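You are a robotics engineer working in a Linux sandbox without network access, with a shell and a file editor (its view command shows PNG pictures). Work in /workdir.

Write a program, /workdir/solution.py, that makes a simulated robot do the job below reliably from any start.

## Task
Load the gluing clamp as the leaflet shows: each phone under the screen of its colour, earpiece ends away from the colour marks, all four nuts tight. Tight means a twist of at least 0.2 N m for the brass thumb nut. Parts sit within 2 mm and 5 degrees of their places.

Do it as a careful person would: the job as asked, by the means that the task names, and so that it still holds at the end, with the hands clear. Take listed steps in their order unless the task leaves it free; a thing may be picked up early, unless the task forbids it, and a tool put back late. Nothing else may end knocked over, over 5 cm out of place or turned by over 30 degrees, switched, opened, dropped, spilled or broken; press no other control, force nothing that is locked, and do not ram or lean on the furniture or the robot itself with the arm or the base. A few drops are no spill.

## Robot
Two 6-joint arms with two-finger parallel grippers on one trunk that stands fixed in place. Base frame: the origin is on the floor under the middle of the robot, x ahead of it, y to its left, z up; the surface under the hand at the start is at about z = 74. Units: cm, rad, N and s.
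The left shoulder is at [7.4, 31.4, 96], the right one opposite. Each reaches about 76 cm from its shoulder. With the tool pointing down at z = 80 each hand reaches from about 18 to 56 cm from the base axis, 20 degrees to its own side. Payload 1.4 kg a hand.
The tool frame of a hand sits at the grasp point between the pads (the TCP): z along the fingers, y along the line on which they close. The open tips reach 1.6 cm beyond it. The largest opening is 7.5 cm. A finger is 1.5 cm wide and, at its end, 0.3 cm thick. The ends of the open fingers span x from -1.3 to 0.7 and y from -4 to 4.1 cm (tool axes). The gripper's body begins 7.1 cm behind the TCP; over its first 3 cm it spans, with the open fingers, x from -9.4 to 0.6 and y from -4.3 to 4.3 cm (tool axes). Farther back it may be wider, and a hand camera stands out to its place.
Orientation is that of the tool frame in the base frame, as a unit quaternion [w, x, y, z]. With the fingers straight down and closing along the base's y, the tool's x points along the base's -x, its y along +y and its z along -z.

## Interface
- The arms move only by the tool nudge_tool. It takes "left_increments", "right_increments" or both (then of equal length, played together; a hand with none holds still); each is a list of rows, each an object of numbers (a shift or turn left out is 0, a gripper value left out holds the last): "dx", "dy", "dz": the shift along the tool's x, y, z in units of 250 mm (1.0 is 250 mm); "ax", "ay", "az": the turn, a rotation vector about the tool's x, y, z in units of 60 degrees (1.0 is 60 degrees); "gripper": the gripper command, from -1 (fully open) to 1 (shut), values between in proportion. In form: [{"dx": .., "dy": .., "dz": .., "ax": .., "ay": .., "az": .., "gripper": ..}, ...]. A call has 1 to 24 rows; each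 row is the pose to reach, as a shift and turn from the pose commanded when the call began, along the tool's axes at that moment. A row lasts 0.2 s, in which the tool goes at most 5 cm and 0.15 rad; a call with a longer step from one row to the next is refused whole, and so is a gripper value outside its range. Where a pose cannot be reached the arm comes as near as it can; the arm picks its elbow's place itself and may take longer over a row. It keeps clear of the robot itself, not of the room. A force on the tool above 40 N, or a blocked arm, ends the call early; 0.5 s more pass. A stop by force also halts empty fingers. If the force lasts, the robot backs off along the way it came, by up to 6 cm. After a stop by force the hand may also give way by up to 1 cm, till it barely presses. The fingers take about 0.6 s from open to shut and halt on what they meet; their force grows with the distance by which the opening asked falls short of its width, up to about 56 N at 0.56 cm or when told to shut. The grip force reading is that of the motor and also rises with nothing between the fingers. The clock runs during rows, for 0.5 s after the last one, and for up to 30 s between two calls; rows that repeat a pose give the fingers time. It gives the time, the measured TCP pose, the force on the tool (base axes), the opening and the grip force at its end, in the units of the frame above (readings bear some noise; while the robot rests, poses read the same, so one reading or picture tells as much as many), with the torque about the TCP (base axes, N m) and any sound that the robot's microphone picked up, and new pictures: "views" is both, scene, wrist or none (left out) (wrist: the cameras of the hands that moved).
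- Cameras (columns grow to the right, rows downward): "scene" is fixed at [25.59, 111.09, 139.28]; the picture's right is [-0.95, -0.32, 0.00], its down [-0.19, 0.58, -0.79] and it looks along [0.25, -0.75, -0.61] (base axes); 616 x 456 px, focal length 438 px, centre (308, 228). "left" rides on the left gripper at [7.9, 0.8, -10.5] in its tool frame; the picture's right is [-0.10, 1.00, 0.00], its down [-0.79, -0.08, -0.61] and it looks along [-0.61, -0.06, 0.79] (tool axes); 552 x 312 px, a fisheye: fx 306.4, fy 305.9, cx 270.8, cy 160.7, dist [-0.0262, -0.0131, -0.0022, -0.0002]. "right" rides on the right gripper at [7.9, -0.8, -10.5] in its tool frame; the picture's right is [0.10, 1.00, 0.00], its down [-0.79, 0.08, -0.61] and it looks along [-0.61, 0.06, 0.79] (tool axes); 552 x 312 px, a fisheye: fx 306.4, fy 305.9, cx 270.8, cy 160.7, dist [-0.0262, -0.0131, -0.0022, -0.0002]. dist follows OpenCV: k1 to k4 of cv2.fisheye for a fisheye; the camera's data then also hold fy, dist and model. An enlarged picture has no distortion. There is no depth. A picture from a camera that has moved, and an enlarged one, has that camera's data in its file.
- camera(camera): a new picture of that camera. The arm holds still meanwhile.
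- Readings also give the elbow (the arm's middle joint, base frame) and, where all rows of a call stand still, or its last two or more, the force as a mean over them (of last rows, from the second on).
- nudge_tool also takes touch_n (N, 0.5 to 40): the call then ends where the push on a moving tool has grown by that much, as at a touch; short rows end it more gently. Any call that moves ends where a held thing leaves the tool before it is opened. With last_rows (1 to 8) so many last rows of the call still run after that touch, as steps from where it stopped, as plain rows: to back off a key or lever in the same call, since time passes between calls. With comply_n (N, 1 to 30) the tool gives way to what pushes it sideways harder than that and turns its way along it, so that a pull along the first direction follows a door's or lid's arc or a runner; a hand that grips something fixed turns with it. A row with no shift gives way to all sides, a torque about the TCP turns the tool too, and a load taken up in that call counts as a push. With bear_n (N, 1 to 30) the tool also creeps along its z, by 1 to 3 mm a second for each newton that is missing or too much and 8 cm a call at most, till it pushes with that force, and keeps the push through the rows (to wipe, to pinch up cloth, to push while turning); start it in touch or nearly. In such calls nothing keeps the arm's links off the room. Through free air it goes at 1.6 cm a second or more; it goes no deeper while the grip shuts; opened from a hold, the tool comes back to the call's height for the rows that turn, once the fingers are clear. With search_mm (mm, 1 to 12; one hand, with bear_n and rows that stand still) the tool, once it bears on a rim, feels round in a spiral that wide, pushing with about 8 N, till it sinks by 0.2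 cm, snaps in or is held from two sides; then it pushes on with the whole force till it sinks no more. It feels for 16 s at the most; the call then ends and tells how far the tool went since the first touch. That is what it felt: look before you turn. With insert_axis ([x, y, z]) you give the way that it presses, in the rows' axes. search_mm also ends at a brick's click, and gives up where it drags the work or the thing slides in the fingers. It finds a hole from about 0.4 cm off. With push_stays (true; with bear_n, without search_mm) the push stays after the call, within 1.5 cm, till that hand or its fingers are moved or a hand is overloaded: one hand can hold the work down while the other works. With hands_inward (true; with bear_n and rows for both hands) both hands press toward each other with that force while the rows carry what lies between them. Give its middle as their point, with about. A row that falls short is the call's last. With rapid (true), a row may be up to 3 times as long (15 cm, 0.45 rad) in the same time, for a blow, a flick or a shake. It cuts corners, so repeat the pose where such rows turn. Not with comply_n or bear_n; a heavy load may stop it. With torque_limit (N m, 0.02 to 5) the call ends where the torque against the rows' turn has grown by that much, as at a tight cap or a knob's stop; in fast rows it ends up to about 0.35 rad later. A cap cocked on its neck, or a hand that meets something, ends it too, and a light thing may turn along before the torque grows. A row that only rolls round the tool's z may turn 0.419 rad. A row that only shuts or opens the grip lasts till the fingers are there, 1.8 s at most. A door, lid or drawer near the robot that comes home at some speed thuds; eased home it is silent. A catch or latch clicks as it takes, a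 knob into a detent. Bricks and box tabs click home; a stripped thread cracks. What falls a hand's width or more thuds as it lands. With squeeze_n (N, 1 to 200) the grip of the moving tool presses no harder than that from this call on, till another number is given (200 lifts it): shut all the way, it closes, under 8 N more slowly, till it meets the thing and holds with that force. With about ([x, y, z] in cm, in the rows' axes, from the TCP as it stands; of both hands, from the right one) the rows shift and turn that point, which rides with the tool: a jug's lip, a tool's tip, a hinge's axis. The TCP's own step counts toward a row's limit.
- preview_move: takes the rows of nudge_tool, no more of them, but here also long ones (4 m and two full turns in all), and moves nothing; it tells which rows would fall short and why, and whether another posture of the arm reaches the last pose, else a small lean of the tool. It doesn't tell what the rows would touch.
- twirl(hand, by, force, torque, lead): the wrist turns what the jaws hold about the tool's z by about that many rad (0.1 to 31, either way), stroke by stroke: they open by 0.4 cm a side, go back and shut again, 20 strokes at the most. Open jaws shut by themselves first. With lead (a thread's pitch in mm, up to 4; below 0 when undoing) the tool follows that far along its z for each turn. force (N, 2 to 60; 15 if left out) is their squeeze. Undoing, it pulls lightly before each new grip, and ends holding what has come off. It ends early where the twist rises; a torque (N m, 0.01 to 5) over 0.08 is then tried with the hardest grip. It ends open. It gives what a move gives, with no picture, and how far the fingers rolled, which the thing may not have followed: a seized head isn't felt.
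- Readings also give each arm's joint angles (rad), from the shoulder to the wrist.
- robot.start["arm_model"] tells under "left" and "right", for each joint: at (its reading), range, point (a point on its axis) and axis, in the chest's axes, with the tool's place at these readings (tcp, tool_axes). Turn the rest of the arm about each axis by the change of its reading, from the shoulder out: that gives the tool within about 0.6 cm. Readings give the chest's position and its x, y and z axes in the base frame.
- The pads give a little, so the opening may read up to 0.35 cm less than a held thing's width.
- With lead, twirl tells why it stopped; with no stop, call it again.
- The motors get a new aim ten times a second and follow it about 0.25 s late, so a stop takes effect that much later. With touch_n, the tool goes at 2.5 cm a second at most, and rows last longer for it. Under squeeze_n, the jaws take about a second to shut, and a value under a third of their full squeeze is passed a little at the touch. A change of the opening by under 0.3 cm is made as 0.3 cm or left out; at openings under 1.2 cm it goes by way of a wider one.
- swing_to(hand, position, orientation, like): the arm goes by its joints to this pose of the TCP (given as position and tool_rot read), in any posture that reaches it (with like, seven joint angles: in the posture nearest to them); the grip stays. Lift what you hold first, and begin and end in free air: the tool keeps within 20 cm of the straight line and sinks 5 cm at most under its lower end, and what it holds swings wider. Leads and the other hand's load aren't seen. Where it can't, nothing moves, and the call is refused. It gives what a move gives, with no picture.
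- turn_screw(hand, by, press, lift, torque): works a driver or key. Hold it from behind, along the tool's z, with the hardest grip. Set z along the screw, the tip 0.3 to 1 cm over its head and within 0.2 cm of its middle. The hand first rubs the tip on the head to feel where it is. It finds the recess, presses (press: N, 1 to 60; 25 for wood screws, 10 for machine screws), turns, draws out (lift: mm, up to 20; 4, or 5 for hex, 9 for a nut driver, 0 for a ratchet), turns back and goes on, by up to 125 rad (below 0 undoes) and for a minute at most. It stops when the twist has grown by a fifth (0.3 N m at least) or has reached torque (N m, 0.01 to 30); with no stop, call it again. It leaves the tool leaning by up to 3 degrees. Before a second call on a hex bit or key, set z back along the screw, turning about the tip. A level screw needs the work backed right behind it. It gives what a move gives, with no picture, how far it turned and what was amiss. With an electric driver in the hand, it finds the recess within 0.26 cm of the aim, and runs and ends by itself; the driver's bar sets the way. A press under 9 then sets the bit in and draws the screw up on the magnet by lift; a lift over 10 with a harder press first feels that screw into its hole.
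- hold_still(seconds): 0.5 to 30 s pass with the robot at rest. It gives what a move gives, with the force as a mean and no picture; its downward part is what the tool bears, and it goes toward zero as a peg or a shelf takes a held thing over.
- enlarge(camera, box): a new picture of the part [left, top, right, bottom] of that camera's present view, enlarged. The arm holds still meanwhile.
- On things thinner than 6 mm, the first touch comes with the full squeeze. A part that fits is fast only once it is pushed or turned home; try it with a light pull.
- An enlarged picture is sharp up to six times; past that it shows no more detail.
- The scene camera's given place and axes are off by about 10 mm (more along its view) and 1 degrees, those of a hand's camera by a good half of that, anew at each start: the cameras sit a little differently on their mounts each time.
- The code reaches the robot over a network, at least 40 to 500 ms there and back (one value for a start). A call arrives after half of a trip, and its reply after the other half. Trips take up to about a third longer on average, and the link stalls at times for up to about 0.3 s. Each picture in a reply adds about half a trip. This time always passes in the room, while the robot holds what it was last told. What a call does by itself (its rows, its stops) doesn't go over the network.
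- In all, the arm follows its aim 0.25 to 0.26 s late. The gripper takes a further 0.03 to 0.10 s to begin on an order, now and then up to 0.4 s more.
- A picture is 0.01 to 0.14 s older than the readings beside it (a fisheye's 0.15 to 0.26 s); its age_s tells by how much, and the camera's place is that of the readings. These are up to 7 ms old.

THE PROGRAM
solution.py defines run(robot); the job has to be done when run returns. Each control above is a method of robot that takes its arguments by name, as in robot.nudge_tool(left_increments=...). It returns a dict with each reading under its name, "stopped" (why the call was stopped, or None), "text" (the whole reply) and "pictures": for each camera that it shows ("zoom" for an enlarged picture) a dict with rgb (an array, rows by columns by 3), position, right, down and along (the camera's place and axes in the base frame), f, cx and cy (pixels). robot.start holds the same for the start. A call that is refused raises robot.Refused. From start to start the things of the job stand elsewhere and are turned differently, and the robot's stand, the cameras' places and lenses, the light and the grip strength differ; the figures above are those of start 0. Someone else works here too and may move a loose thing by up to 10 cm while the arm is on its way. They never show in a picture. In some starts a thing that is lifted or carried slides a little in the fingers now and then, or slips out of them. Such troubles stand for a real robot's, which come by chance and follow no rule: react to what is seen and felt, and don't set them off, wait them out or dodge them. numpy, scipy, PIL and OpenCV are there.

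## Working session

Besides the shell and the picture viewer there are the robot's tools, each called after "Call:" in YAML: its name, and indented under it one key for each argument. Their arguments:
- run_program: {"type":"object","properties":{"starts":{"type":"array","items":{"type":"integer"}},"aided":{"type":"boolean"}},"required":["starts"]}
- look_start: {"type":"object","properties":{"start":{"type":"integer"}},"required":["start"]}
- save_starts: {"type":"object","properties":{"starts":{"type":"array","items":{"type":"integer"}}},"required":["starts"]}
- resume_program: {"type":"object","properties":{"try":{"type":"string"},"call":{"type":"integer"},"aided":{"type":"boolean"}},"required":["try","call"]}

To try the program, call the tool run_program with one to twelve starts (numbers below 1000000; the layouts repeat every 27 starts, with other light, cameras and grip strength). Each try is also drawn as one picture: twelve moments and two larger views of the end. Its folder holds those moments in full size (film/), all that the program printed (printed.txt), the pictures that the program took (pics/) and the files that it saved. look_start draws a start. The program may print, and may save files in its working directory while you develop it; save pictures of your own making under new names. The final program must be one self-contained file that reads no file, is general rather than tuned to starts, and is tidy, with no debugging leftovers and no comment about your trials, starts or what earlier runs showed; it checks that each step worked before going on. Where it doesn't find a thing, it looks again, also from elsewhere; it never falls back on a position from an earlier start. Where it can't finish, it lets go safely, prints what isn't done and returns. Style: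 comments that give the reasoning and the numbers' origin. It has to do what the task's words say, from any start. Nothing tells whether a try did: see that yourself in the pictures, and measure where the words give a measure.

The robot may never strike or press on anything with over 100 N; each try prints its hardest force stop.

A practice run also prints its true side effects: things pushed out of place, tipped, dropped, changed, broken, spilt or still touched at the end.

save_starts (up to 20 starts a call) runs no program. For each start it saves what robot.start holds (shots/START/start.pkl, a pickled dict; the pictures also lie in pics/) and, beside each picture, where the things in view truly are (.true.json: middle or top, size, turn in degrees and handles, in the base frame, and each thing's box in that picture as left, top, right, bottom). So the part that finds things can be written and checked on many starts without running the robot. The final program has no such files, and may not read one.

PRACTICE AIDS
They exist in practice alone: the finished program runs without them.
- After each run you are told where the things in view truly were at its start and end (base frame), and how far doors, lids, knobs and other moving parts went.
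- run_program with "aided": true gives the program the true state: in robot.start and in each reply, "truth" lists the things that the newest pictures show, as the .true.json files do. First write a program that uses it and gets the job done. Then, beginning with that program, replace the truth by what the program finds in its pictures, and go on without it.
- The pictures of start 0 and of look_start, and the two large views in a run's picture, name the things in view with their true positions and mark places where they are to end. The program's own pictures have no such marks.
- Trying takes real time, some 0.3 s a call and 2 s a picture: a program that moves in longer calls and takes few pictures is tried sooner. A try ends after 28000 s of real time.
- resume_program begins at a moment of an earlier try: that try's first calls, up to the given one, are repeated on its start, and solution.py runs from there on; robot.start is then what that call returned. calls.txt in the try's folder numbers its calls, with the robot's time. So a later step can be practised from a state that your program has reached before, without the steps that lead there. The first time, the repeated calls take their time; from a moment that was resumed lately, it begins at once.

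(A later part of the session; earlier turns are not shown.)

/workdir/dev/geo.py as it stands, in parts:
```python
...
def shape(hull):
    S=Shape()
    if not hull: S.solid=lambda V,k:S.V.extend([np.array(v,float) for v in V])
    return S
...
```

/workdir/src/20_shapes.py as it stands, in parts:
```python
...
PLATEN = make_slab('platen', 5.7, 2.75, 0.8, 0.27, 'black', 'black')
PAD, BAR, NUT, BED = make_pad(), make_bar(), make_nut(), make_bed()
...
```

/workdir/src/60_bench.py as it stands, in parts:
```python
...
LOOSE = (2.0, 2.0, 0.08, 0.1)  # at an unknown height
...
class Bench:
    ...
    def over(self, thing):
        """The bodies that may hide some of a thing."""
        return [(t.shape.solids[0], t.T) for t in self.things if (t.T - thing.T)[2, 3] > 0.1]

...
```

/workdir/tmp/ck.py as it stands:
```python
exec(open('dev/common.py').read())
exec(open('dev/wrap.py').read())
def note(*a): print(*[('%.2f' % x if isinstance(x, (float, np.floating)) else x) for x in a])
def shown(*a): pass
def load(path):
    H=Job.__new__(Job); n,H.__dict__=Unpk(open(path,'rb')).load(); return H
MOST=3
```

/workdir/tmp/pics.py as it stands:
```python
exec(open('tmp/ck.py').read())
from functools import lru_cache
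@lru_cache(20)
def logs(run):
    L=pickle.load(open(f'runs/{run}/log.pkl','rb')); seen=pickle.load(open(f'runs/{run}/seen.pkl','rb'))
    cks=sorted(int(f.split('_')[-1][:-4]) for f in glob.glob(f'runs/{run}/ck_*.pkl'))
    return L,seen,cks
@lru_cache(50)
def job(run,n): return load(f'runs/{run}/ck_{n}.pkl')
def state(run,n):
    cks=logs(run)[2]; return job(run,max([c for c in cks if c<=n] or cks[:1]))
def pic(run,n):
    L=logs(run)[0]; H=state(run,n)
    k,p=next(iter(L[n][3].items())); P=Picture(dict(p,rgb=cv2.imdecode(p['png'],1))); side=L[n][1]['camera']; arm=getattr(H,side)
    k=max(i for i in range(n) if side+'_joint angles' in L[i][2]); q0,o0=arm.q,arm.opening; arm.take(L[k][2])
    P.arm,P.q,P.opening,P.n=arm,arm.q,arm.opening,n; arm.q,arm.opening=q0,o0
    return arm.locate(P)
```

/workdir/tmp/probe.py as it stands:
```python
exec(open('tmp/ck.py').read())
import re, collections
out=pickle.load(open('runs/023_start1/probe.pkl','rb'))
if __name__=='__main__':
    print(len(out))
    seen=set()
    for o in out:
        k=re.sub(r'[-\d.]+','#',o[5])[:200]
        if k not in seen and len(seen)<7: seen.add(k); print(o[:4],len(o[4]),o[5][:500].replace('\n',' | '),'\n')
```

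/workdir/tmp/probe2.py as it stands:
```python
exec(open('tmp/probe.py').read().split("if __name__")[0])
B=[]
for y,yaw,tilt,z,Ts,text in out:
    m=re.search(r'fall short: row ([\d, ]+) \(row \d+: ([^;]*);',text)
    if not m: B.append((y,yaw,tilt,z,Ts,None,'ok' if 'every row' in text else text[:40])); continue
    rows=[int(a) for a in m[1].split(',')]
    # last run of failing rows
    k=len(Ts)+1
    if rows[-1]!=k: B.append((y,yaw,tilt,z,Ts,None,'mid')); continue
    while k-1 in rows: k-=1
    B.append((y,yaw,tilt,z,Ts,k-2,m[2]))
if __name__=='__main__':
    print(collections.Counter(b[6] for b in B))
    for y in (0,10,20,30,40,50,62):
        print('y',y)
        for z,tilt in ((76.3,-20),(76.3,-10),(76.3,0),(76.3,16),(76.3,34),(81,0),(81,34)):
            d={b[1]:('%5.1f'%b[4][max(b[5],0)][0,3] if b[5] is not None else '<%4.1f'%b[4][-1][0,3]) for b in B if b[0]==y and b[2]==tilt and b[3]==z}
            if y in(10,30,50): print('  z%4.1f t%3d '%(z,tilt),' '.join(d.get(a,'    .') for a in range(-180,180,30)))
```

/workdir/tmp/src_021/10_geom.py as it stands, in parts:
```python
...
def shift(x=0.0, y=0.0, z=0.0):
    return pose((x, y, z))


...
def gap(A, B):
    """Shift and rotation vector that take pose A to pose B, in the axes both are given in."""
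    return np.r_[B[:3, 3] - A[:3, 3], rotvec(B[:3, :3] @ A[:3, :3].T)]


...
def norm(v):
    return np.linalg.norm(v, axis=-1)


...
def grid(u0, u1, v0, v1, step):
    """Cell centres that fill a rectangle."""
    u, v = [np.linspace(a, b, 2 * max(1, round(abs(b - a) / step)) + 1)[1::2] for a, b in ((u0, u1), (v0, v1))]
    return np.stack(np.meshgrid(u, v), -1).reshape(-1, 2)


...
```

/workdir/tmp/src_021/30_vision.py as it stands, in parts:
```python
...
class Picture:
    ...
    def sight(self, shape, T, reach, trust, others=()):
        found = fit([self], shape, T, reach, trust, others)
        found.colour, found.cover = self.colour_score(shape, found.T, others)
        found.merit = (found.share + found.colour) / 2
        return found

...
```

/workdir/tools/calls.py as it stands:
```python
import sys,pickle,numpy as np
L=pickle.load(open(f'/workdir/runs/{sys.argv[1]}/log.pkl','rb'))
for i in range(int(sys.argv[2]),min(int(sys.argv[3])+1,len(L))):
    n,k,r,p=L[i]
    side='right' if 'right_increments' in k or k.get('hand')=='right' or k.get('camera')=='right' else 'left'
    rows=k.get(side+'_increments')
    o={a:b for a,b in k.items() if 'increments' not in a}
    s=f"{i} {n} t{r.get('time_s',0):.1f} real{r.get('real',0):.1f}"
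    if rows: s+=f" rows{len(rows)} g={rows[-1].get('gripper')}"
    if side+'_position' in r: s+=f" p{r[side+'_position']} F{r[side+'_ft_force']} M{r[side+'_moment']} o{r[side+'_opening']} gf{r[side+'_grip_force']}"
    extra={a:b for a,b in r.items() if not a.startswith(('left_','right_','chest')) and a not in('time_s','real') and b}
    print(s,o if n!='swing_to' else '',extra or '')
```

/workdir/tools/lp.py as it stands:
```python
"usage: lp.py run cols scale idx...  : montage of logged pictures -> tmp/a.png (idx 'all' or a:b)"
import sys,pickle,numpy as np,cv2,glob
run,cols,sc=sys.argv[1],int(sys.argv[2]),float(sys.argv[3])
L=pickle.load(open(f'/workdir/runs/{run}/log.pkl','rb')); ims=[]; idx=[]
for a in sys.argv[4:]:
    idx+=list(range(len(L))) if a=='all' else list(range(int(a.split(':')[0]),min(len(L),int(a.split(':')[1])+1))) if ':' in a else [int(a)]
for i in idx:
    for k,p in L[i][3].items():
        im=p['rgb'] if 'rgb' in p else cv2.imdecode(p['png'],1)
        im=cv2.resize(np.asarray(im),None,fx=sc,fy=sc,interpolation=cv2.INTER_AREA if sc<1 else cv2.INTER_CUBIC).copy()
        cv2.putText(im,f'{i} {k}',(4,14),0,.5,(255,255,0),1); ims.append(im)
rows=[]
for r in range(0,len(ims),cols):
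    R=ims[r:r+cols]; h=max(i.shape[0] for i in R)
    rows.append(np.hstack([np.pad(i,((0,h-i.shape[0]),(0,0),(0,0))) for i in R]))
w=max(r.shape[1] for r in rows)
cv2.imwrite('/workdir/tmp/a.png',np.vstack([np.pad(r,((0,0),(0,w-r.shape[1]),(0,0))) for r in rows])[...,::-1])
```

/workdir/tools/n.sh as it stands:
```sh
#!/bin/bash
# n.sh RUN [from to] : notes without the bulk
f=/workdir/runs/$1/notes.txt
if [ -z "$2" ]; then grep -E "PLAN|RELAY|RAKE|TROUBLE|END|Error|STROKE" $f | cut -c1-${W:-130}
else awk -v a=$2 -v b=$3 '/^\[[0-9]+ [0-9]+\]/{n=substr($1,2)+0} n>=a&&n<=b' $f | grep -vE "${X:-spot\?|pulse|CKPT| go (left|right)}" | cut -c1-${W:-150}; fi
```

```bash
cd /workdir && python3 - <<'EOF'
exec(open('tmp/probe.py').read().split("if __name__")[0])
for y,yaw,tilt,z,Ts,text in out:
    if y in(10,30) and yaw in(0,30,60) and tilt in (-10,0,16): print(y,yaw,tilt,z,Ts[0][0,3],len(Ts),re.sub(r'left hand would fall short: ','',text)[:110])
EOF
python3 tools/lp.py 022_start1 2 1 779 787 795 803
```

```text
30 0 -10 76.3 34.0 23 row 23, 24 (row 23: the arm would meet the robot's body; short by 0.8 cm and 0.0 rad; no clear posture reaches
30 0 0 76.3 34.0 23 row 20, 21, 22, 23, 24 (row 20: the arm would meet the robot's body; short by 1.0 cm and 0.0 rad; no clear pos
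30 0 0 81 34.0 23 row 17, 18, 19, 20, 21, 22, 23, 24 (row 17: the arm would meet the robot's body; short by 0.4 cm and 0.0 rad; 
30 0 16 76.3 34.0 21 row 8, 9, 10, 11, 12, 13, 14, 15, 16, 17, 18, 19, 20, 21, 22 (row 8: the arm would meet the robot's body; shor
30 30 -10 76.3 34.0 23 row 21, 22, 23, 24 (row 21: the arm would meet the robot's body; short by 0.4 cm and 0.0 rad; no clear posture
30 30 0 76.3 34.0 23 row 20, 21, 22, 23, 24 (row 20: the arm would meet the robot's body; short by 0.4 cm and 0.0 rad; no clear pos
30 30 0 81 34.0 23 row 20, 21, 22, 23, 24 (row 20: the arm would meet the robot's body; short by 0.9 cm and 0.0 rad; no clear pos
30 30 16 76.3 34.0 21 row 10, 11, 12, 13, 14, 15, 16, 17, 18, 19, 20, 21, 22 (row 10: the arm would meet the robot's body; short by 
30 60 -10 76.3 34.0 23 row 18, 19, 20, 21, 22, 23, 24 (row 18: the arm would meet the robot's body; short by 0.4 cm and 0.0 rad; no c
30 60 0 76.3 34.0 23 row 18, 19, 20, 21, 22, 23, 24 (row 18: the arm would meet the robot's body; short by 0.9 cm and 0.0 rad; no c
30 60 0 81 34.0 23 row 18, 19, 20, 21, 22, 23, 24 (row 18: the arm would meet the robot's body; short by 0.8 cm and 0.0 rad; no c
30 60 16 76.3 34.0 22 row 15, 16, 17, 18, 19, 20, 21, 22, 23 (row 15: the arm would meet the robot's body; short by 1.1 cm and 0.0 r
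10 0 -10 76.3 34.0 23 every row is in reach
10 0 0 76.3 34.0 23 row 24 (row 24: the arm would meet the robot's body; short by 0.7 cm and 0.0 rad; no clear posture reaches the
10 0 0 81 34.0 23 row 24 (row 24: the arm would meet the robot's body; short by 0.8 cm and 0.0 rad; no clear posture reaches the
10 0 16 76.3 34.0 23 row 8, 9, 10, 11, 12, 13, 14, 15, 16, 17, 18, 19, 20, 21, 22, 23, 24 (row 8: the arm would meet the robot's bo
10 30 -10 76.3 34.0 23 row 21, 22, 23, 24 (row 21: the arm would meet the robot's body; short by 0.5 cm and 0.0 rad; no clear posture
10 30 0 76.3 34.0 23 row 20, 21, 22, 23, 24 (row 20: the arm would meet the robot's body; short by 0.4 cm and 0.0 rad; no clear pos
10 30 0 81 34.0 23 row 20, 21, 22, 23, 24 (row 20: the arm would meet the robot's body; short by 0.4 cm and 0.0 rad; no clear pos
10 30 16 76.3 34.0 23 row 9, 10, 11, 12, 13, 14, 15, 16, 17, 18, 19, 20, 21, 22, 23, 24 (row 9: the arm would meet the robot's body;
10 60 -10 76.3 34.0 23 row 18, 19, 20, 21, 22, 23, 24 (row 18: the arm would meet the robot's body; short by 0.4 cm and 0.0 rad; no c
10 60 0 76.3 34.0 23 row 18, 19, 20, 21, 22, 23, 24 (row 18: the arm would meet the robot's body; short by 0.9 cm and 0.0 rad; no c
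10 60 0 81 34.0 23 row 18, 19, 20, 21, 22, 23, 24 (row 18: the arm would meet the robot's body; short by 0.8 cm and 0.0 rad; no c
10 60 16 76.3 34.0 19 row 15, 16, 17, 18, 19, 20 (row 15: the arm would meet the robot's body; short by 1.1 cm and 0.0 rad; no clear
```

View /workdir/tmp/a.png

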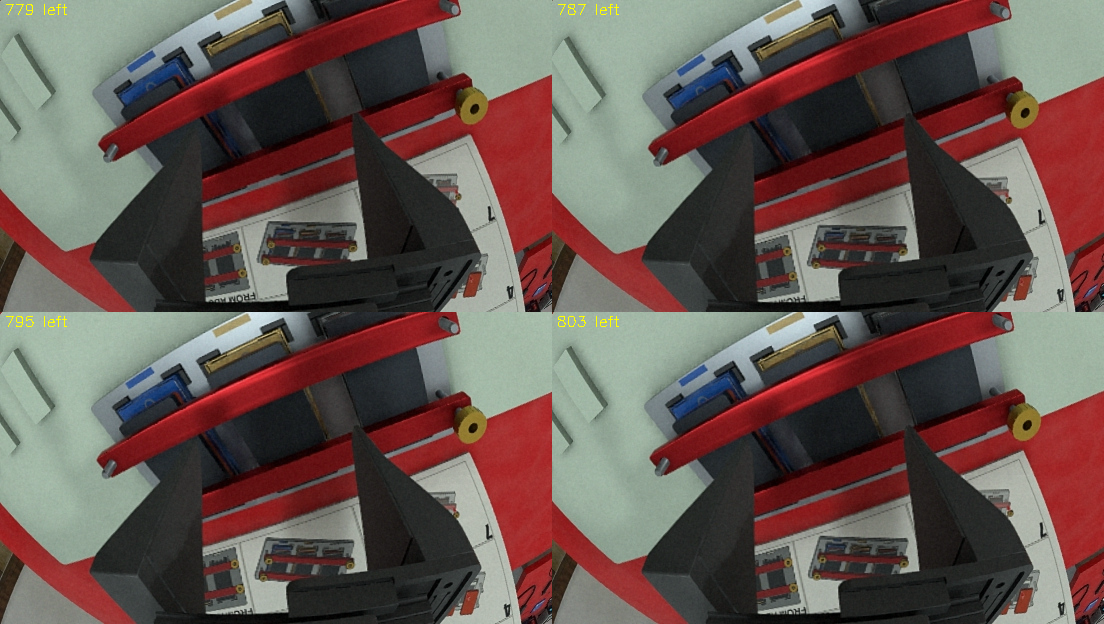

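```bash
cd /workdir && cat > tmp/probe3.py <<'EOF'
exec(open('tmp/probe2.py').read().split("if __name__=='__main__':\n    print(coll")[0])
TT=[];LL=[];META=[]
for y,yaw,tilt,z,Ts,k,why in B:
    if why.startswith('joint'): continue
    for i,T in enumerate(Ts):
        if k is None: bad=False
        elif i>k+1: continue
        else: bad=i>=k
        TT.append(T);LL.append(bad);META.append((y,yaw,tilt,z,T[0,3]))
TT=np.array(TT);LL=np.array(LL)
def clear(p):
    X0,Z0,Y0,rc=p[:4]; c=[]
    for x,y,z,r in p[4:].reshape(-1,4):
        for s in (-1,1):
            P=TT[:,:3,:3]@np.array([x,s*y,z])+TT[:,:3,3]
            d=np.c_[P[:,0]-X0,np.abs(P[:,1])-Y0,P[:,2]-Z0]
            beam=norm(d.clip(0))+d.max(1).clip(max=0)
            col=np.hypot(P[:,0]-6,P[:,1]-30)-rc
            c.append(np.minimum(beam,col)-r)
    return np.min(c,0)
for p0 in ([13,82,42,5, 8,0,-11,4, -8,5,-5,3.5, -1,4,-1,2.5],[12,80,42,5, 8,0,-11,5, -7,3,-6,5, -1,3,0,3],[12,80,42,5, 8,0,-11,5, -5,2,-5,6]):
    p0=np.array(p0,float)
    f=lambda p: np.r_[np.where(LL,clear(p)+.1,.1-clear(p)).clip(0),.03*(p-p0)]
    r=least_squares(f,p0,loss='soft_l1',f_scale=.3); c=clear(r.x)
    print(r.x, r.cost, 'bad but clear', np.sort(c[LL])[::-1][:8],'ok but blocked',np.sort(c[~LL])[:8])
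    print([META[i] for i in np.argsort(-c*LL)[:4]])
EOF
timeout 250 python3 tmp/probe3.py
```

```text
[ 14.82  83.88  41.95   2.89   8.22   0.00 -11.70   3.56  -7.53   4.19  -5.36   3.80  -0.96   4.68  -3.21   3.31] 10.52260684281869 bad but clear [1.55 1.53 1.33 0.87 0.81 0.81 0.77 0.75] ok but blocked [-0.77 -0.77 -0.77 -0.77 -0.71 -0.71 -0.71 -0.71]
[(50, 120, 34, 76.3, np.float64(18.800000000000054)), (50, 120, 34, 76.3, np.float64(18.000000000000057)), (30, 0, 0, 81, np.float64(22.000000000000043)), (0, -180, -20, 76.3, np.float64(28.40000000000002))]
[ 14.34  83.88  41.42   2.41   8.19   0.00 -11.81   4.03  -6.98   3.27  -5.73   5.23  -1.02   4.57  -3.40   3.92] 10.292082432802047 bad but clear [1.56 1.46 1.38 0.80 0.80 0.75 0.75 0.75] ok but blocked [-1.03 -0.75 -0.75 -0.75 -0.75 -0.66 -0.66 -0.66]
[(50, 120, 34, 76.3, np.float64(18.800000000000054)), (50, 120, 34, 76.3, np.float64(18.000000000000057)), (30, 0, 0, 81, np.float64(22.000000000000043)), (0, -150, 34, 81, np.float64(20.40000000000005))]
[ 16.32  85.01  42.24   4.69  10.23   1.25 -11.83   0.10  -4.04   1.06  -6.51   6.18] 21.3685969338741 bad but clear [1.44 1.11 1.00 0.92 0.88 0.85 0.81 0.74] ok but blocked [-1.43 -1.26 -1.26 -1.26 -1.13 -0.99 -0.99 -0.99]
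[(50, 150, 34, 81, np.float64(16.400000000000063)), (30, 0, 0, 81, np.float64(22.000000000000043)), (50, 120, 34, 76.3, np.float64(18.800000000000054)), (40, 60, -20, 76.3, np.float64(20.40000000000005))]
```

```bash
cd /workdir && cat > tmp/lowcam.py <<'EOF'
import pickle,glob,numpy as np,cv2
ims=[]
for f in sorted(glob.glob('runs/0[12]*/log.pkl')):
    if '022' in f or '023' in f: continue
    try: L=pickle.load(open(f,'rb'))
    except Exception as e: continue
    for i,(n,k,r,p) in enumerate(L):
        for c,d in p.items():
            if c!='scene' and k.get('camera')!='scene' and d['position'][0]<17.5 and d['position'][2]<94 and abs(d['position'][1])<42:
                ims.append((d['position'][2]+d['position'][0],f,i,c,d))
ims.sort(key=lambda a:a[0]); print(len(ims))
T=[]
for _,f,i,c,d in ims[:40:max(1,min(40,len(ims))//6)][:6]:
    im=d['rgb'] if 'rgb' in d else cv2.imdecode(d['png'],1)
    im=cv2.resize(np.asarray(im),(440,300)); cv2.putText(im,f"{f[5:15]} {i} {np.round(d['position'],1)}",(3,14),0,.45,(255,255,0),1); T.append(im)
while len(T)<6: T.append(T[0]*0)
cv2.imwrite('tmp/a.png',np.vstack([np.hstack(T[:3]),np.hstack(T[3:])])[...,::-1])
EOF
timeout 400 python3 tmp/lowcam.py
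```

```text
17
```

View /workdir/tmp/a.png

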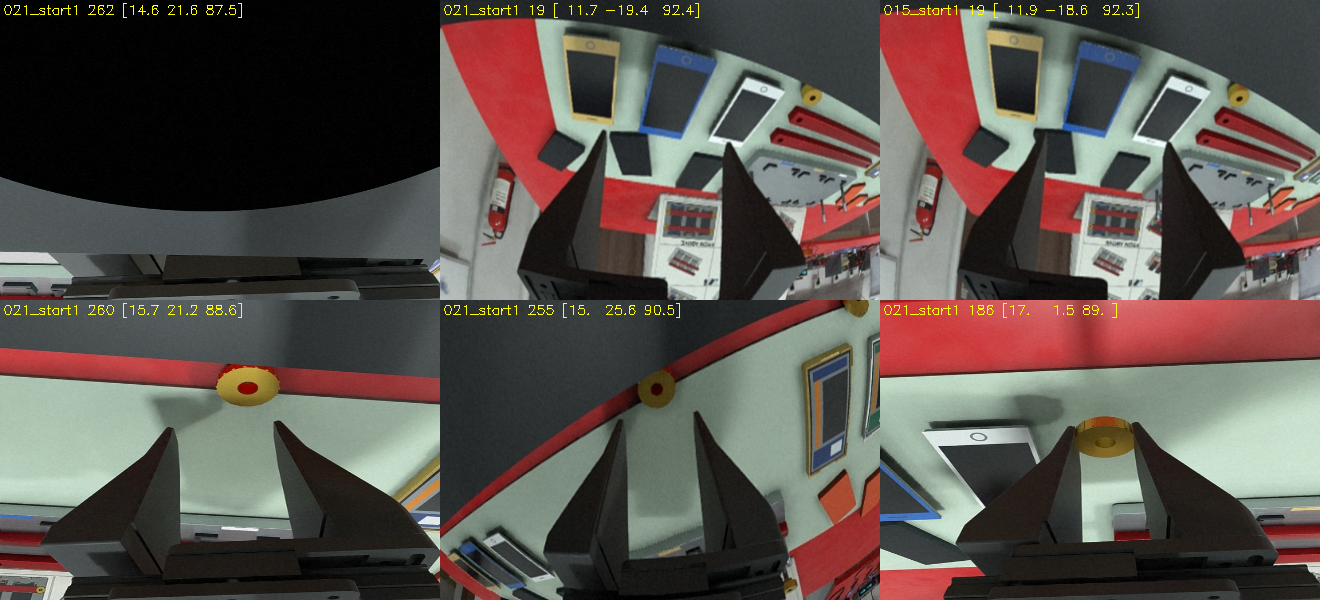

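```bash
cd /workdir && W=170 tools/n.sh 022_start3 | tail -22; W=170 tools/n.sh 022_start9 | tail -32
```

```text
[316 593] PLAN pad [52.96 42.34 74.82] to [0.00 8.40 1.72] hold [-1.40  0.00  1.00] 8.00 roll 0.50
[318 597] PLAN pad [47.47 40.80 74.87] to [0.00 8.40 1.72] hold [-1.15  0.00  1.00] 0.00 roll 0.50
[356 651] PLAN pad [52.77 51.39 74.82] to [0.00 0.00 1.72] hold [-1.40  0.00  1.00] 8.00 roll 0.23
[385 696] PLAN pad [52.08 63.59 74.86] to [ 0.00 -8.40  1.72] hold [-0.87  0.00  0.92] 23.00 roll 0.18
[436 771] PLAN pad [52.10 12.59 77.41] to [ 0.00 -8.40  1.72] hold [-1.40  0.00  1.00] 8.00 roll 0.23
[441 778] PLAN platen [ 48.68 -11.07  74.76] to [0.00 8.40 2.52] hold [ 1.04 -0.00  0.85] 29.00 roll 0.41
[479 838] RELAY right platen [ 54.63 -24.91  74.61] to [37.64 -0.26 75.96] 1.64 hold [-1.15  0.00  1.00] 0.00
[502 880] PLAN platen [37.64 -0.38 76.04] to [0.00 0.00 2.52] hold [-1.15  0.00  1.00] 0.00 roll 0.47
[548 955] RAKE right platen [ 61.18 -10.88  74.59] 114.48 by [-7.28 -3.32  0.10  0.00  0.00  0.00] from [ 0.00 -4.35 -0.60] 9 34.00
[560 986] PLAN platen [ 57.73 -12.21  74.65] to [ 0.00 -8.40  2.52] hold [ 5.32 -0.00  0.69] 39.00 roll 0.25
[566 1005] TROUBLE the platen does not lie between the fingers as planned
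[570 1014] PLAN platen [ 56.86 -12.24  75.06] to [ 0.00 -8.40  2.52] hold [ 4.32 -0.00  0.69] 39.00 roll 0.30
[575 1025] TROUBLE the platen does not lie between the fingers as planned
[579 1034] PLAN platen [ 57.09 -12.75  75.00] to [ 0.00 -8.40  2.52] hold [ 4.32 -0.00  0.69] 39.00 roll 0.24
[583 1044] TROUBLE the platen does not lie between the fingers as planned
[587 1053] PLAN platen [ 57.06 -12.68  74.98] to [ 0.00 -8.40  2.52] hold [ 4.82 -0.00  0.69] 39.00 roll 0.23
[591 1063] TROUBLE the platen does not lie between the fingers as planned
[595 1072] PLAN platen [ 57.09 -12.72  74.99] to [ 0.00 -8.40  2.52] hold [ 4.82 -0.00  0.69] 39.00 roll 0.25
[607 1094] TROUBLE the platen does not lie between the fingers as planned
[611 1104] PLAN platen [ 57.34 -12.28  75.03] to [ 0.00 -8.40  2.52] hold [ 4.82 -0.00  0.69] 39.00 roll 0.26
[615 1113] TROUBLE the platen does not lie between the fingers as planned
[615 1113] END real 1514 cpu 156
[109 257] PLAN white phone [38.97 52.35 74.86] to [0.00 8.40 0.62] hold [-1.40  0.00  1.18] 8.00 roll 0.31
[132 290] PLAN blue phone [40.99 67.42 74.87] to [ 0.00 -8.40  0.62] hold [-1.15  0.00  1.15] 16.00 roll 0.22
[163 336] PLAN white screen [38.40  7.16 75.48] to [0.00 8.40 0.92] hold [-1.40  0.00  1.50] 8.00 roll 1.01
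[188 374] PLAN blue screen [37.84 -1.98 75.61] to [ 0.00 -8.40  0.92] hold [-1.40  0.00  1.50] 8.00 roll 0.29
[220 422] PLAN gold screen [ 37.36 -11.02  75.52] to [0.00 0.00 0.92] hold [-1.90  0.00  1.50] 8.00 roll 0.12
[264 481] PLAN pad [56.29 48.64 75.00] to [0.00 8.40 1.72] hold [ 1.15 -0.00  0.97] 16.00 roll 0.29
[294 521] PLAN pad [56.63 57.66 75.03] to [0.00 0.00 1.72] hold [-2.37  0.00  0.92] 23.00 roll 0.26
[322 563] RAKE left pad [62.22 69.91 75.12] 128.37 by [ 3.50 -3.83 -0.00  0.73  0.63 59.57] from [ 7.20  1.00 -0.60] 11 47.00
[339 604] TROUBLE the pad was not where it had been seen
[341 608] RAKE left pad [62.68 69.91 75.11] 128.35 by [ -2.92   4.28   0.02  -0.51  -0.05 -59.58] from [-7.20  1.00 -0.60] 11 43.00
[361 660] RAKE left pad [61.52 73.37 74.82] 75.73 by [ -0.11   1.08  -0.06  -0.08  -0.65 -11.90] from [-7.20  1.00 -0.60] 3 39.00
[374 686] RAKE left pad [61.50 73.77 75.00] 60.11 by [ -6.99   2.37  -0.08   0.26  -0.14 -26.68] from [ 0.00 -4.20 -0.60] 9 49.00
[381 702] TROUBLE the left arm does not reach [64.90 71.00 75.40]
[385 711] RAKE left pad [62.43 74.05 74.80] 57.95 by [ -6.90   2.62  -0.15   0.07  -1.37 -26.65] from [-0.00 -4.20 -0.60] 9 55.00
[406 764] RAKE left pad [57.02 77.69 74.80] 38.80 by [-8.35  1.34  0.06  0.49  1.31 42.29] from [ 2.60 -4.20 -0.60] 11 49.00
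[422 803] RAKE left pad [52.41 79.13 74.77] 73.09 by [ -2.26   0.17   0.02  -0.30  -0.95 -27.62] from [-2.60 -4.20 -0.60] 5 47.00
[438 834] PLAN pad [50.45 79.27 74.63] to [ 0.00 -8.40  1.72] hold [-4.32  0.00  0.69] 39.00 roll 0.39
[472 890] PLAN platen [54.83  6.24 75.13] to [0.00 8.40 2.52] hold [-1.15  0.00  0.97] 16.00 roll 0.30
[497 930] PLAN platen [54.12 -2.77 74.99] to [0.00 0.00 2.52] hold [-1.54  0.00  0.85] 29.00 roll 0.32
[530 978] RELAY right platen [ 53.85 -15.86  74.85] to [38.50  6.90 76.10] -2.24 hold [-1.40  0.00  1.00] 8.00
[539 1001] TROUBLE the platen was not where it had been seen
[544 1012] RELAY right platen [ 53.84 -15.09  74.94] to [37.97 -2.13 76.23] 27.77 hold [-1.40  0.00  1.00] 8.00
[553 1036] TROUBLE the platen was not where it had been seen
[558 1047] RELAY right platen [ 53.92 -15.39  74.95] to [37.97 -2.13 76.23] -2.23 hold [-2.15  0.00  1.00] 0.00
[567 1067] TROUBLE the platen does not lie between the fingers as planned
[573 1083] RELAY right platen [ 53.67 -15.35  74.97] to [37.97 -2.13 76.23] 27.77 hold [-1.40  0.00  1.00] 8.00
[581 1102] TROUBLE the platen does not lie between the fingers as planned
[587 1117] RELAY right platen [ 53.63 -15.36  74.92] to [ 37.47 -11.20  76.24] 27.63 hold [-1.40  0.00  1.00] 8.00
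[596 1140] TROUBLE the platen was not where it had been seen
[601 1152] RELAY right platen [ 53.86 -15.12  74.94] to [37.97 -2.13 76.23] -2.23 hold [-1.40  0.00  1.00] 8.00
[610 1175] TROUBLE the platen was not where it had been seen
[610 1175] END real 1485 cpu 151
```

```bash
cd /workdir && X="pulse|CKPT| go (left|right)|hop" W=140 tools/n.sh 022_start9 530 570 | head -50; python3 tools/calls.py 022_start9 530 570 | grep -E "camera" | cut -c1-40 | tr '\n' ';'; python3 tools/lp.py 022_start9 4 0.6 531:545 554:567
```

```text
[530 978] direct cost inf
[530 978] RELAY right platen [ 53.85 -15.86  74.85] to [38.50  6.90 76.10] -2.24 hold [-1.40  0.00  1.00] 8.00
[534 990]   spot? platen 0.72 0.27 1.00 104 [-0.21  0.19  0.07  0.01 -0.01  0.01]
[534 990]   spot? platen 0.87 0.27 1.00 126 [-0.20  0.27  0.12  0.04 -0.01  0.01]
[537 997]   spot? platen 1.00 0.98 0.99 124 [ 0.11  0.22 -0.17 -0.00  0.01  0.00]
[537 997]   spot? platen 1.00 0.98 0.99 124 [ 0.11  0.22 -0.17 -0.00  0.01  0.00]
[537 997]   spot? platen 1.00 0.98 0.99 124 [ 0.11  0.22 -0.17  0.00  0.01  0.00]
[537 997]   spot? platen 0.68 0.79 0.99 81 [-0.01 -0.70  0.04  0.00  0.04  0.00]
[537 997]   spot? platen 0.71 0.80 0.99 88 [ 0.20  0.97 -0.36 -0.02 -0.01 -0.01]
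[537 997]   spot platen 1.00 0.98 0.99 124 [ 0.11  0.22 -0.17  0.00  0.01  0.00]
[539 1001]   spot? platen 1.00 0.90 1.00 124 [-0.12  0.54 -0.04  0.00 -0.01  0.01]
[539 1001]   spot? platen 0.85 0.90 1.00 106 [-0.23  0.14  0.34  0.02  0.05  0.01]
[539 1001]   spot? platen 1.00 0.90 1.00 124 [-0.12  0.54 -0.05  0.01 -0.01  0.01]
[539 1001]   spot platen 1.00 0.90 1.00 124 [-0.12  0.54 -0.04  0.00 -0.01  0.01]
[539 1001] TROUBLE the platen was not where it had been seen
[544 1012]   bed 0.31 122 [-0.90  0.24 -0.09  0.00  0.01 -0.00] [0.02 0.04 0.06]
[544 1012] direct cost inf
[544 1012] RELAY right platen [ 53.84 -15.09  74.94] to [37.97 -2.13 76.23] 27.77 hold [-1.40  0.00  1.00] 8.00
[548 1025]   spot? platen 0.99 0.31 1.00 143 [-0.19 -0.17 -0.05  0.01  0.01  0.00]
[548 1025]   spot? platen 0.99 0.31 1.00 143 [-0.19 -0.17 -0.05  0.01  0.01  0.00]
[548 1025]   spot? platen 0.80 0.33 1.00 116 [-0.18 -0.46  0.03  0.03  0.00 -0.00]
[551 1032]   spot? platen 1.00 0.98 0.99 120 [ 0.13 -0.51 -0.14 -0.00  0.01 -0.01]
[551 1032]   spot? platen 1.00 0.98 0.99 120 [ 0.13 -0.51 -0.14 -0.00  0.01 -0.01]
[551 1032]   spot? platen 1.00 0.98 0.99 120 [ 0.13 -0.51 -0.14 -0.00  0.01 -0.01]
[551 1032]   spot? platen 0.65 0.69 0.98 78 [ 0.22 -1.77 -0.33 -0.00 -0.01 -0.01]
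[551 1032]   spot? platen 0.69 0.80 0.99 86 [ 0.05  0.13  0.03 -0.02  0.03 -0.02]
[551 1032]   spot platen 1.00 0.98 0.99 120 [ 0.13 -0.51 -0.14 -0.00  0.01 -0.01]
[553 1036]   spot? platen 1.00 0.88 1.00 124 [-0.06  0.20 -0.08  0.01 -0.01  0.00]
[553 1036]   spot? platen 1.00 0.88 1.00 124 [-0.06  0.20 -0.08  0.01 -0.01  0.00]
[553 1036]   spot? platen 1.00 0.88 1.00 124 [-0.06  0.20 -0.08  0.01 -0.01  0.00]
[553 1036]   spot platen 1.00 0.88 1.00 124 [-0.06  0.20 -0.08  0.01 -0.01  0.00]
[553 1036] TROUBLE the platen was not where it had been seen
[558 1047]   bed 0.17 76 [-0.17  0.10 -0.65 -0.00  0.01  0.00] [0.03 0.03 0.07]
[558 1047] direct cost inf
[558 1047] RELAY right platen [ 53.92 -15.39  74.95] to [37.97 -2.13 76.23] -2.23 hold [-2.15  0.00  1.00] 0.00
[562 1060]   spot? platen 1.00 0.38 1.00 145 [-0.23  0.08 -0.01  0.01  0.01  0.01]
[562 1060]   spot? platen 1.00 0.38 1.00 145 [-0.23  0.07 -0.00  0.01  0.01  0.01]
[562 1060]   spot? platen 0.79 0.38 1.00 114 [-0.23 -0.16  0.05  0.03  0.00  0.01]
[562 1060]   spot? platen 0.39 0.33 0.96 62 [ 2.75 -2.88  0.02 -0.00  0.02 -1.56]
[562 1060]   spot? platen 0.42 0.33 0.95 66 [-3.18 -2.92  0.04 -0.00  0.02 -1.56]
[562 1060]   spot platen 1.00 0.38 1.00 145 [-0.23  0.07 -0.00  0.01  0.01  0.01]
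[564 1064]   spot? platen 0.99 0.43 0.96 187 [-0.01 -0.03  0.03 -0.00  0.00 -0.00]
[564 1064]   spot? platen 0.99 0.43 0.96 187 [-0.01 -0.03  0.03 -0.00  0.00 -0.00]
[564 1064]   spot? platen 0.99 0.43 0.96 187 [-0.01 -0.03  0.03 -0.00  0.00 -0.00]
[564 1064]   spot platen 0.99 0.43 0.96 187 [-0.01 -0.03  0.03 -0.00  0.00 -0.00]
[566 1067] lower 1.62 3.96 [-0.62 -0.28 -1.67 -0.01  0.03 -0.00] [-3.5, -1.2, 1.3]
[567 1067]   spot? platen 1.00 0.32 0.92 202 [ 0.03 -0.15 -0.03  0.00  0.00 -0.00]
[567 1067]   spot? platen 1.00 0.32 0.92 202 [ 0.03 -0.15 -0.04  0.00  0.00 -0.00]
[567 1067] TROUBLE the platen does not lie between the fingers as planned
534 camera t0.0 real0.8 {'camera': 'righ;537 camera t0.0 real0.7 {'camera': 'righ;539 camera t0.0 real0.7 {'camera': 'righ;544 camera t0.0 real0.6 {'camera': 'left;548 camera t0.0 real0.7 {'camera': 'righ;551 camera t0.0 real0.7 {'camera': 'righ;553 camera t0.0 real0.7 {'camera': 'righ;558 camera t0.0 real0.6 {'camera': 'left;562 camera t0.0 real0.9 {'camera': 'righ;564 enlarge t0.0 real0.8 {'camera': 'rig;567 enlarge t0.0 real0.7 {'camera': 'rig;
```

View /workdir/tmp/a.png

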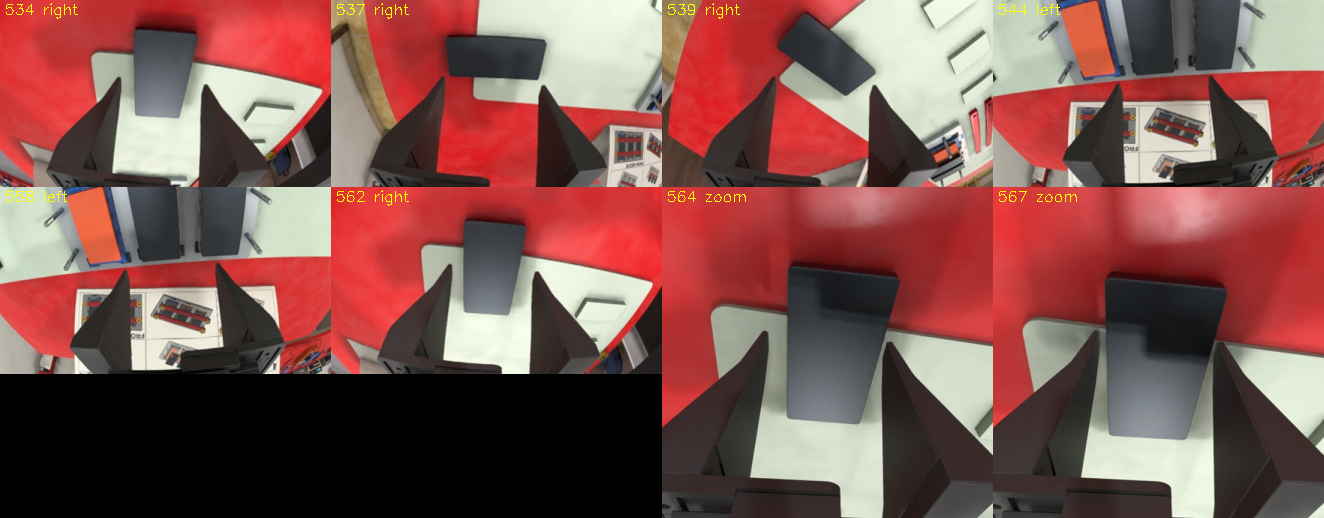

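```bash
cd /workdir && cat > tmp/t1.py <<'EOF'
exec(open('tmp/pics.py').read())
for n in (544,558):
    J=state('022_start9',n); p=pic('022_start9',n); others=[(t.shape.solids[0], t.T) for t in J.things]
    print(n,J.bed.T[:3,3],p.T[:3,3])
    res=[]
    for u,v in grid(-2.1,2.1,-2.1,2.1,0.7):
        for w in (0,):
            s=p.sight(BED,J.bed.T@shift(u,v,w),0.5,(1.0,0.3,0.015,0.05),others); res.append((s.share,s.count,gap(J.bed.T,s.T)))
    for r in sorted(res,key=lambda r:-r[0])[:4]: print(r)
    for t in J.things:
        if t.seat is not None and t.shape in(PAD,PLATEN):
            s=p.sight(t.shape,t.T,1.0,LOOSE,J.over(t)); print(t.shape.name,s.share,s.cover,gap(t.T,s.T))
EOF
python3 tmp/t1.py; grep -hE "^\[[0-9 ]+\]   bed 0\.[0-5]" runs/022_*/notes.txt | wc -l;  grep -hE "^\[[0-9 ]+\]   bed " runs/022_*/notes.txt | wc -l; grep -E "^\[[0-9 ]+\]   bed 0\.[0-4]" runs/022_*/notes.txt | cut -c1-120 | head -30
```

```text
544 [54.14 27.63 75.83] [43.79 29.24 98.55]
(np.float64(0.6005434782608695), np.int64(221), array([-1.53, -0.23, -0.54, -0.01,  0.03, -0.01]))
(np.float64(0.5880758807588076), np.int64(217), array([-1.52, -0.29, -0.38, -0.01,  0.02, -0.01]))
(np.float64(0.39385474860335196), np.int64(141), array([-1.91,  0.10, -0.26,  0.01,  0.01,  0.02]))
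(np.float64(0.3213367609254499), np.int64(125), array([-1.07,  0.17, -0.22,  0.00,  0.01,  0.01]))
platen 0.6126126126126126 0.9402777777777778 [-0.43 -0.27 -0.81  0.03  0.01 -0.01]
pad 0.0 0.1867816091954023 [0.00 0.00 0.00 0.00 0.00 0.00]
platen 0.7159090909090909 0.8189793626578523 [-1.22 -0.35 -0.36 -0.03  0.00 -0.03]
pad 0.0 0.24281609195402298 [0.00 0.00 0.00 0.00 0.00 0.00]
pad 0.6186440677966102 0.9971264367816092 [-0.46 -0.79 -1.71  0.02  0.02 -0.00]
558 [54.14 27.63 75.83] [43.84 29.34 98.31]
(np.float64(0.3973333333333333), np.int64(149), array([-2.05, -0.42, -0.18, -0.01,  0.02,  0.00]))
(np.float64(0.26785714285714285), np.int64(105), array([-1.60,  0.36,  0.03,  0.01,  0.01,  0.00]))
(np.float64(0.23929471032745592), np.int64(95), array([-1.72, -1.01,  0.14, -0.00,  0.01, -0.01]))
(np.float64(0.21568627450980393), np.int64(88), array([-1.34,  0.34,  0.00,  0.01,  0.01, -0.01]))
platen 0.4596774193548387 0.9736111111111111 [-0.25 -0.35 -1.22  0.02  0.02 -0.01]
pad 0.0 0.21264367816091956 [0.00 0.00 0.00 0.00 0.00 0.00]
platen 0.391304347826087 0.8868293923213831 [-0.04 -0.55 -0.75 -0.01 -0.01 -0.04]
pad 0.0 0.27011494252873564 [0.00 0.00 0.00 0.00 0.00 0.00]
pad 0.576271186440678 0.9899425287356323 [-0.37 -0.86 -2.02  0.03  0.04  0.00]
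52
1067
runs/022_start13/notes.txt:[685 1157]   bed 0.46 97 [-0.15 -0.01 -0.08  0.00  0.01  0.00] [0.02 0.04 0.06]
runs/022_start13/notes.txt:[688 1160]   bed 0.48 103 [-0.06 -0.05  0.00 -0.00  0.01  0.00] [0.02 0.04 0.05]
runs/022_start7/notes.txt:[1142 2149]   bed 0.44 58 [-0.11 -0.09 -0.07 -0.00 -0.00 -0.01] [0.06 0.02 0.13]
runs/022_start7/notes.txt:[1176 2230]   bed 0.46 56 [ 0.14  0.04 -0.11  0.00  0.00  0.00] [0.04 0.02 0.14]
runs/022_start7/notes.txt:[1186 2252]   bed 0.49 63 [ 0.07  0.01 -0.01  0.00  0.00  0.00] [0.04 0.02 0.13]
runs/022_start7/notes.txt:[1205 2295]   bed 0.48 63 [-0.11 -0.08  0.25 -0.01  0.00 -0.00] [0.05 0.02 0.11]
runs/022_start7/notes.txt:[1215 2318]   bed 0.47 61 [ 0.02  0.05 -0.01 -0.00  0.00  0.00] [0.04 0.02 0.13]
runs/022_start7/notes.txt:[1261 2425]   bed 0.49 65 [-0.02  0.03 -0.20  0.01 -0.00 -0.00] [0.04 0.02 0.13]
runs/022_start9/notes.txt:[264 481]   bed 0.36 178 [-0.43  0.05 -0.72  0.00  0.03  0.00] [0.02 0.02 0.03]
runs/022_start9/notes.txt:[472 890]   bed 0.13 66 [ 7.07  7.15  0.15 -0.00  0.00 -0.16] [0.06 0.03 0.08]
runs/022_start9/notes.txt:[544 1012]   bed 0.31 122 [-0.90  0.24 -0.09  0.00  0.01 -0.00] [0.02 0.04 0.06]
runs/022_start9/notes.txt:[558 1047]   bed 0.17 76 [-0.17  0.10 -0.65 -0.00  0.01  0.00] [0.03 0.03 0.07]
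runs/022_start9/notes.txt:[573 1083]   bed 0.17 87 [-0.13  0.16 -0.17  0.01  0.01 -0.00] [0.02 0.03 0.08]
runs/022_start9/notes.txt:[587 1117]   bed 0.24 113 [-0.68 -0.07 -0.26  0.01  0.01 -0.01] [0.02 0.05 0.06]
runs/022_start9/notes.txt:[601 1152]   bed 0.16 93 [-0.02  0.17 -0.24  0.01  0.00 -0.00] [0.02 0.02 0.09]
```

```bash
cd /workdir && for s in 0 1 3 6 7 9 12 13; do echo "start $s: $(grep -hE '^\[[0-9 ]+\]   bed ' runs/022_start$s/notes.txt | sed 's/\[/ /g;s/\]/ /g' | awk '{d=sqrt($6^2+$7^2+$8^2); if (d>0.7|| NR==1) printf "%s:%s(%.1f,%.1f,%.1f) ", $1,$4,$6,$7,$8}' | cut -c1-420)"; done; grep -A4 calibrated runs/022_start9/notes.txt | cut -c1-250; grep fingers runs/022_start*/notes.txt | grep -v TROUBLE | grep -v Trouble | cut -c1-120
```

```text
start 0: 73:0.94(-0.1,-0.2,0.0) 
start 1: 63:0.98(-0.1,0.0,-0.0) 
start 3: 102:0.91(-0.2,0.1,-0.0) 
start 6: 79:0.80(-0.0,0.1,0.0) 
start 7: 65:0.83(-0.1,0.1,0.1) 
start 9: 82:0.99(0.0,0.0,0.0) 264:0.36(-0.4,0.1,-0.7) 472:0.13(7.1,7.2,0.1) 544:0.31(-0.9,0.2,-0.1) 587:0.24(-0.7,-0.1,-0.3) 
start 12: 67:0.83(0.1,0.1,0.1) 
start 13: 66:0.94(-0.1,0.1,-0.0) 
[45 116] calibrated 73.96 
 [ 1.80 -0.23 -1.81 -3.03 -2.80  1.23  0.55 -0.03  0.03  0.09 -0.14 -0.08] [ 0.22  0.10 -0.03] 
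 [ 2.08 -1.85  1.94 -0.42 -2.51  1.88  0.81  0.19  0.23 -0.16 -0.46 -0.07] [ 0.35 -0.01 -0.27] 
 [7.17 1.56 1.42 1.71 2.17 1.84 1.29 1.07 2.24 0.96 1.20 7.61 1.17 1.74 6.60 0.75 1.71 1.37 2.17 1.35 6.14 6.34 1.06 1.23 2.28 1.65 7.38 1.41 1.51 1.51 1.84]
[45 116] stock 
runs/022_start0/notes.txt:[15 25] fingers right 0.95 [ 0.13  0.31  0.14  0.01 -0.00 -0.01]
runs/022_start0/notes.txt:[37 88] fingers left 0.92 [-0.04  0.30  0.24 -0.00 -0.00  0.01]
runs/022_start1/notes.txt:[15 26] fingers right 0.85 [-0.51  0.63  0.23 -0.00 -0.00 -0.00]
runs/022_start1/notes.txt:[37 92] fingers left 0.92 [ 0.43  0.35  0.35  0.00  0.00 -0.00]
runs/022_start12/notes.txt:[13 20] fingers right 0.94 [-0.80 -0.70  0.43 -0.00 -0.00  0.00]
runs/022_start12/notes.txt:[36 82] fingers left 0.94 [-0.46  0.01 -0.30 -0.00 -0.00  0.00]
runs/022_start13/notes.txt:[15 24] fingers right 0.96 [-0.54 -0.40 -0.21  0.01 -0.00 -0.01]
runs/022_start13/notes.txt:[37 85] fingers left 0.87 [ 0.13 -0.19  0.23 -0.00  0.00  0.00]
runs/022_start3/notes.txt:[15 22] fingers right 0.89 [ 0.38 -0.81 -0.36  0.00 -0.00 -0.00]
runs/022_start3/notes.txt:[37 85] fingers left 0.93 [-0.14 -0.33  0.38 -0.00 -0.00 -0.00]
runs/022_start6/notes.txt:[15 22] fingers right 0.94 [ 0.44  0.23 -0.43 -0.00 -0.00  0.00]
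runs/022_start6/notes.txt:[37 82] fingers left 0.93 [-0.41  0.33  0.76  0.00  0.00 -0.00]
runs/022_start7/notes.txt:[13 21] fingers right 0.87 [ 0.04 -0.92  0.29 -0.00  0.01  0.01]
runs/022_start7/notes.txt:[36 86] fingers left 0.94 [-0.54  0.14  0.35  0.01 -0.00  0.00]
runs/022_start9/notes.txt:[15 24] fingers right 0.92 [ 0.07  0.14 -0.43  0.00 -0.00  0.00]
runs/022_start9/notes.txt:[37 86] fingers left 0.86 [-0.52  0.66  0.60 -0.00  0.00  0.00]
```

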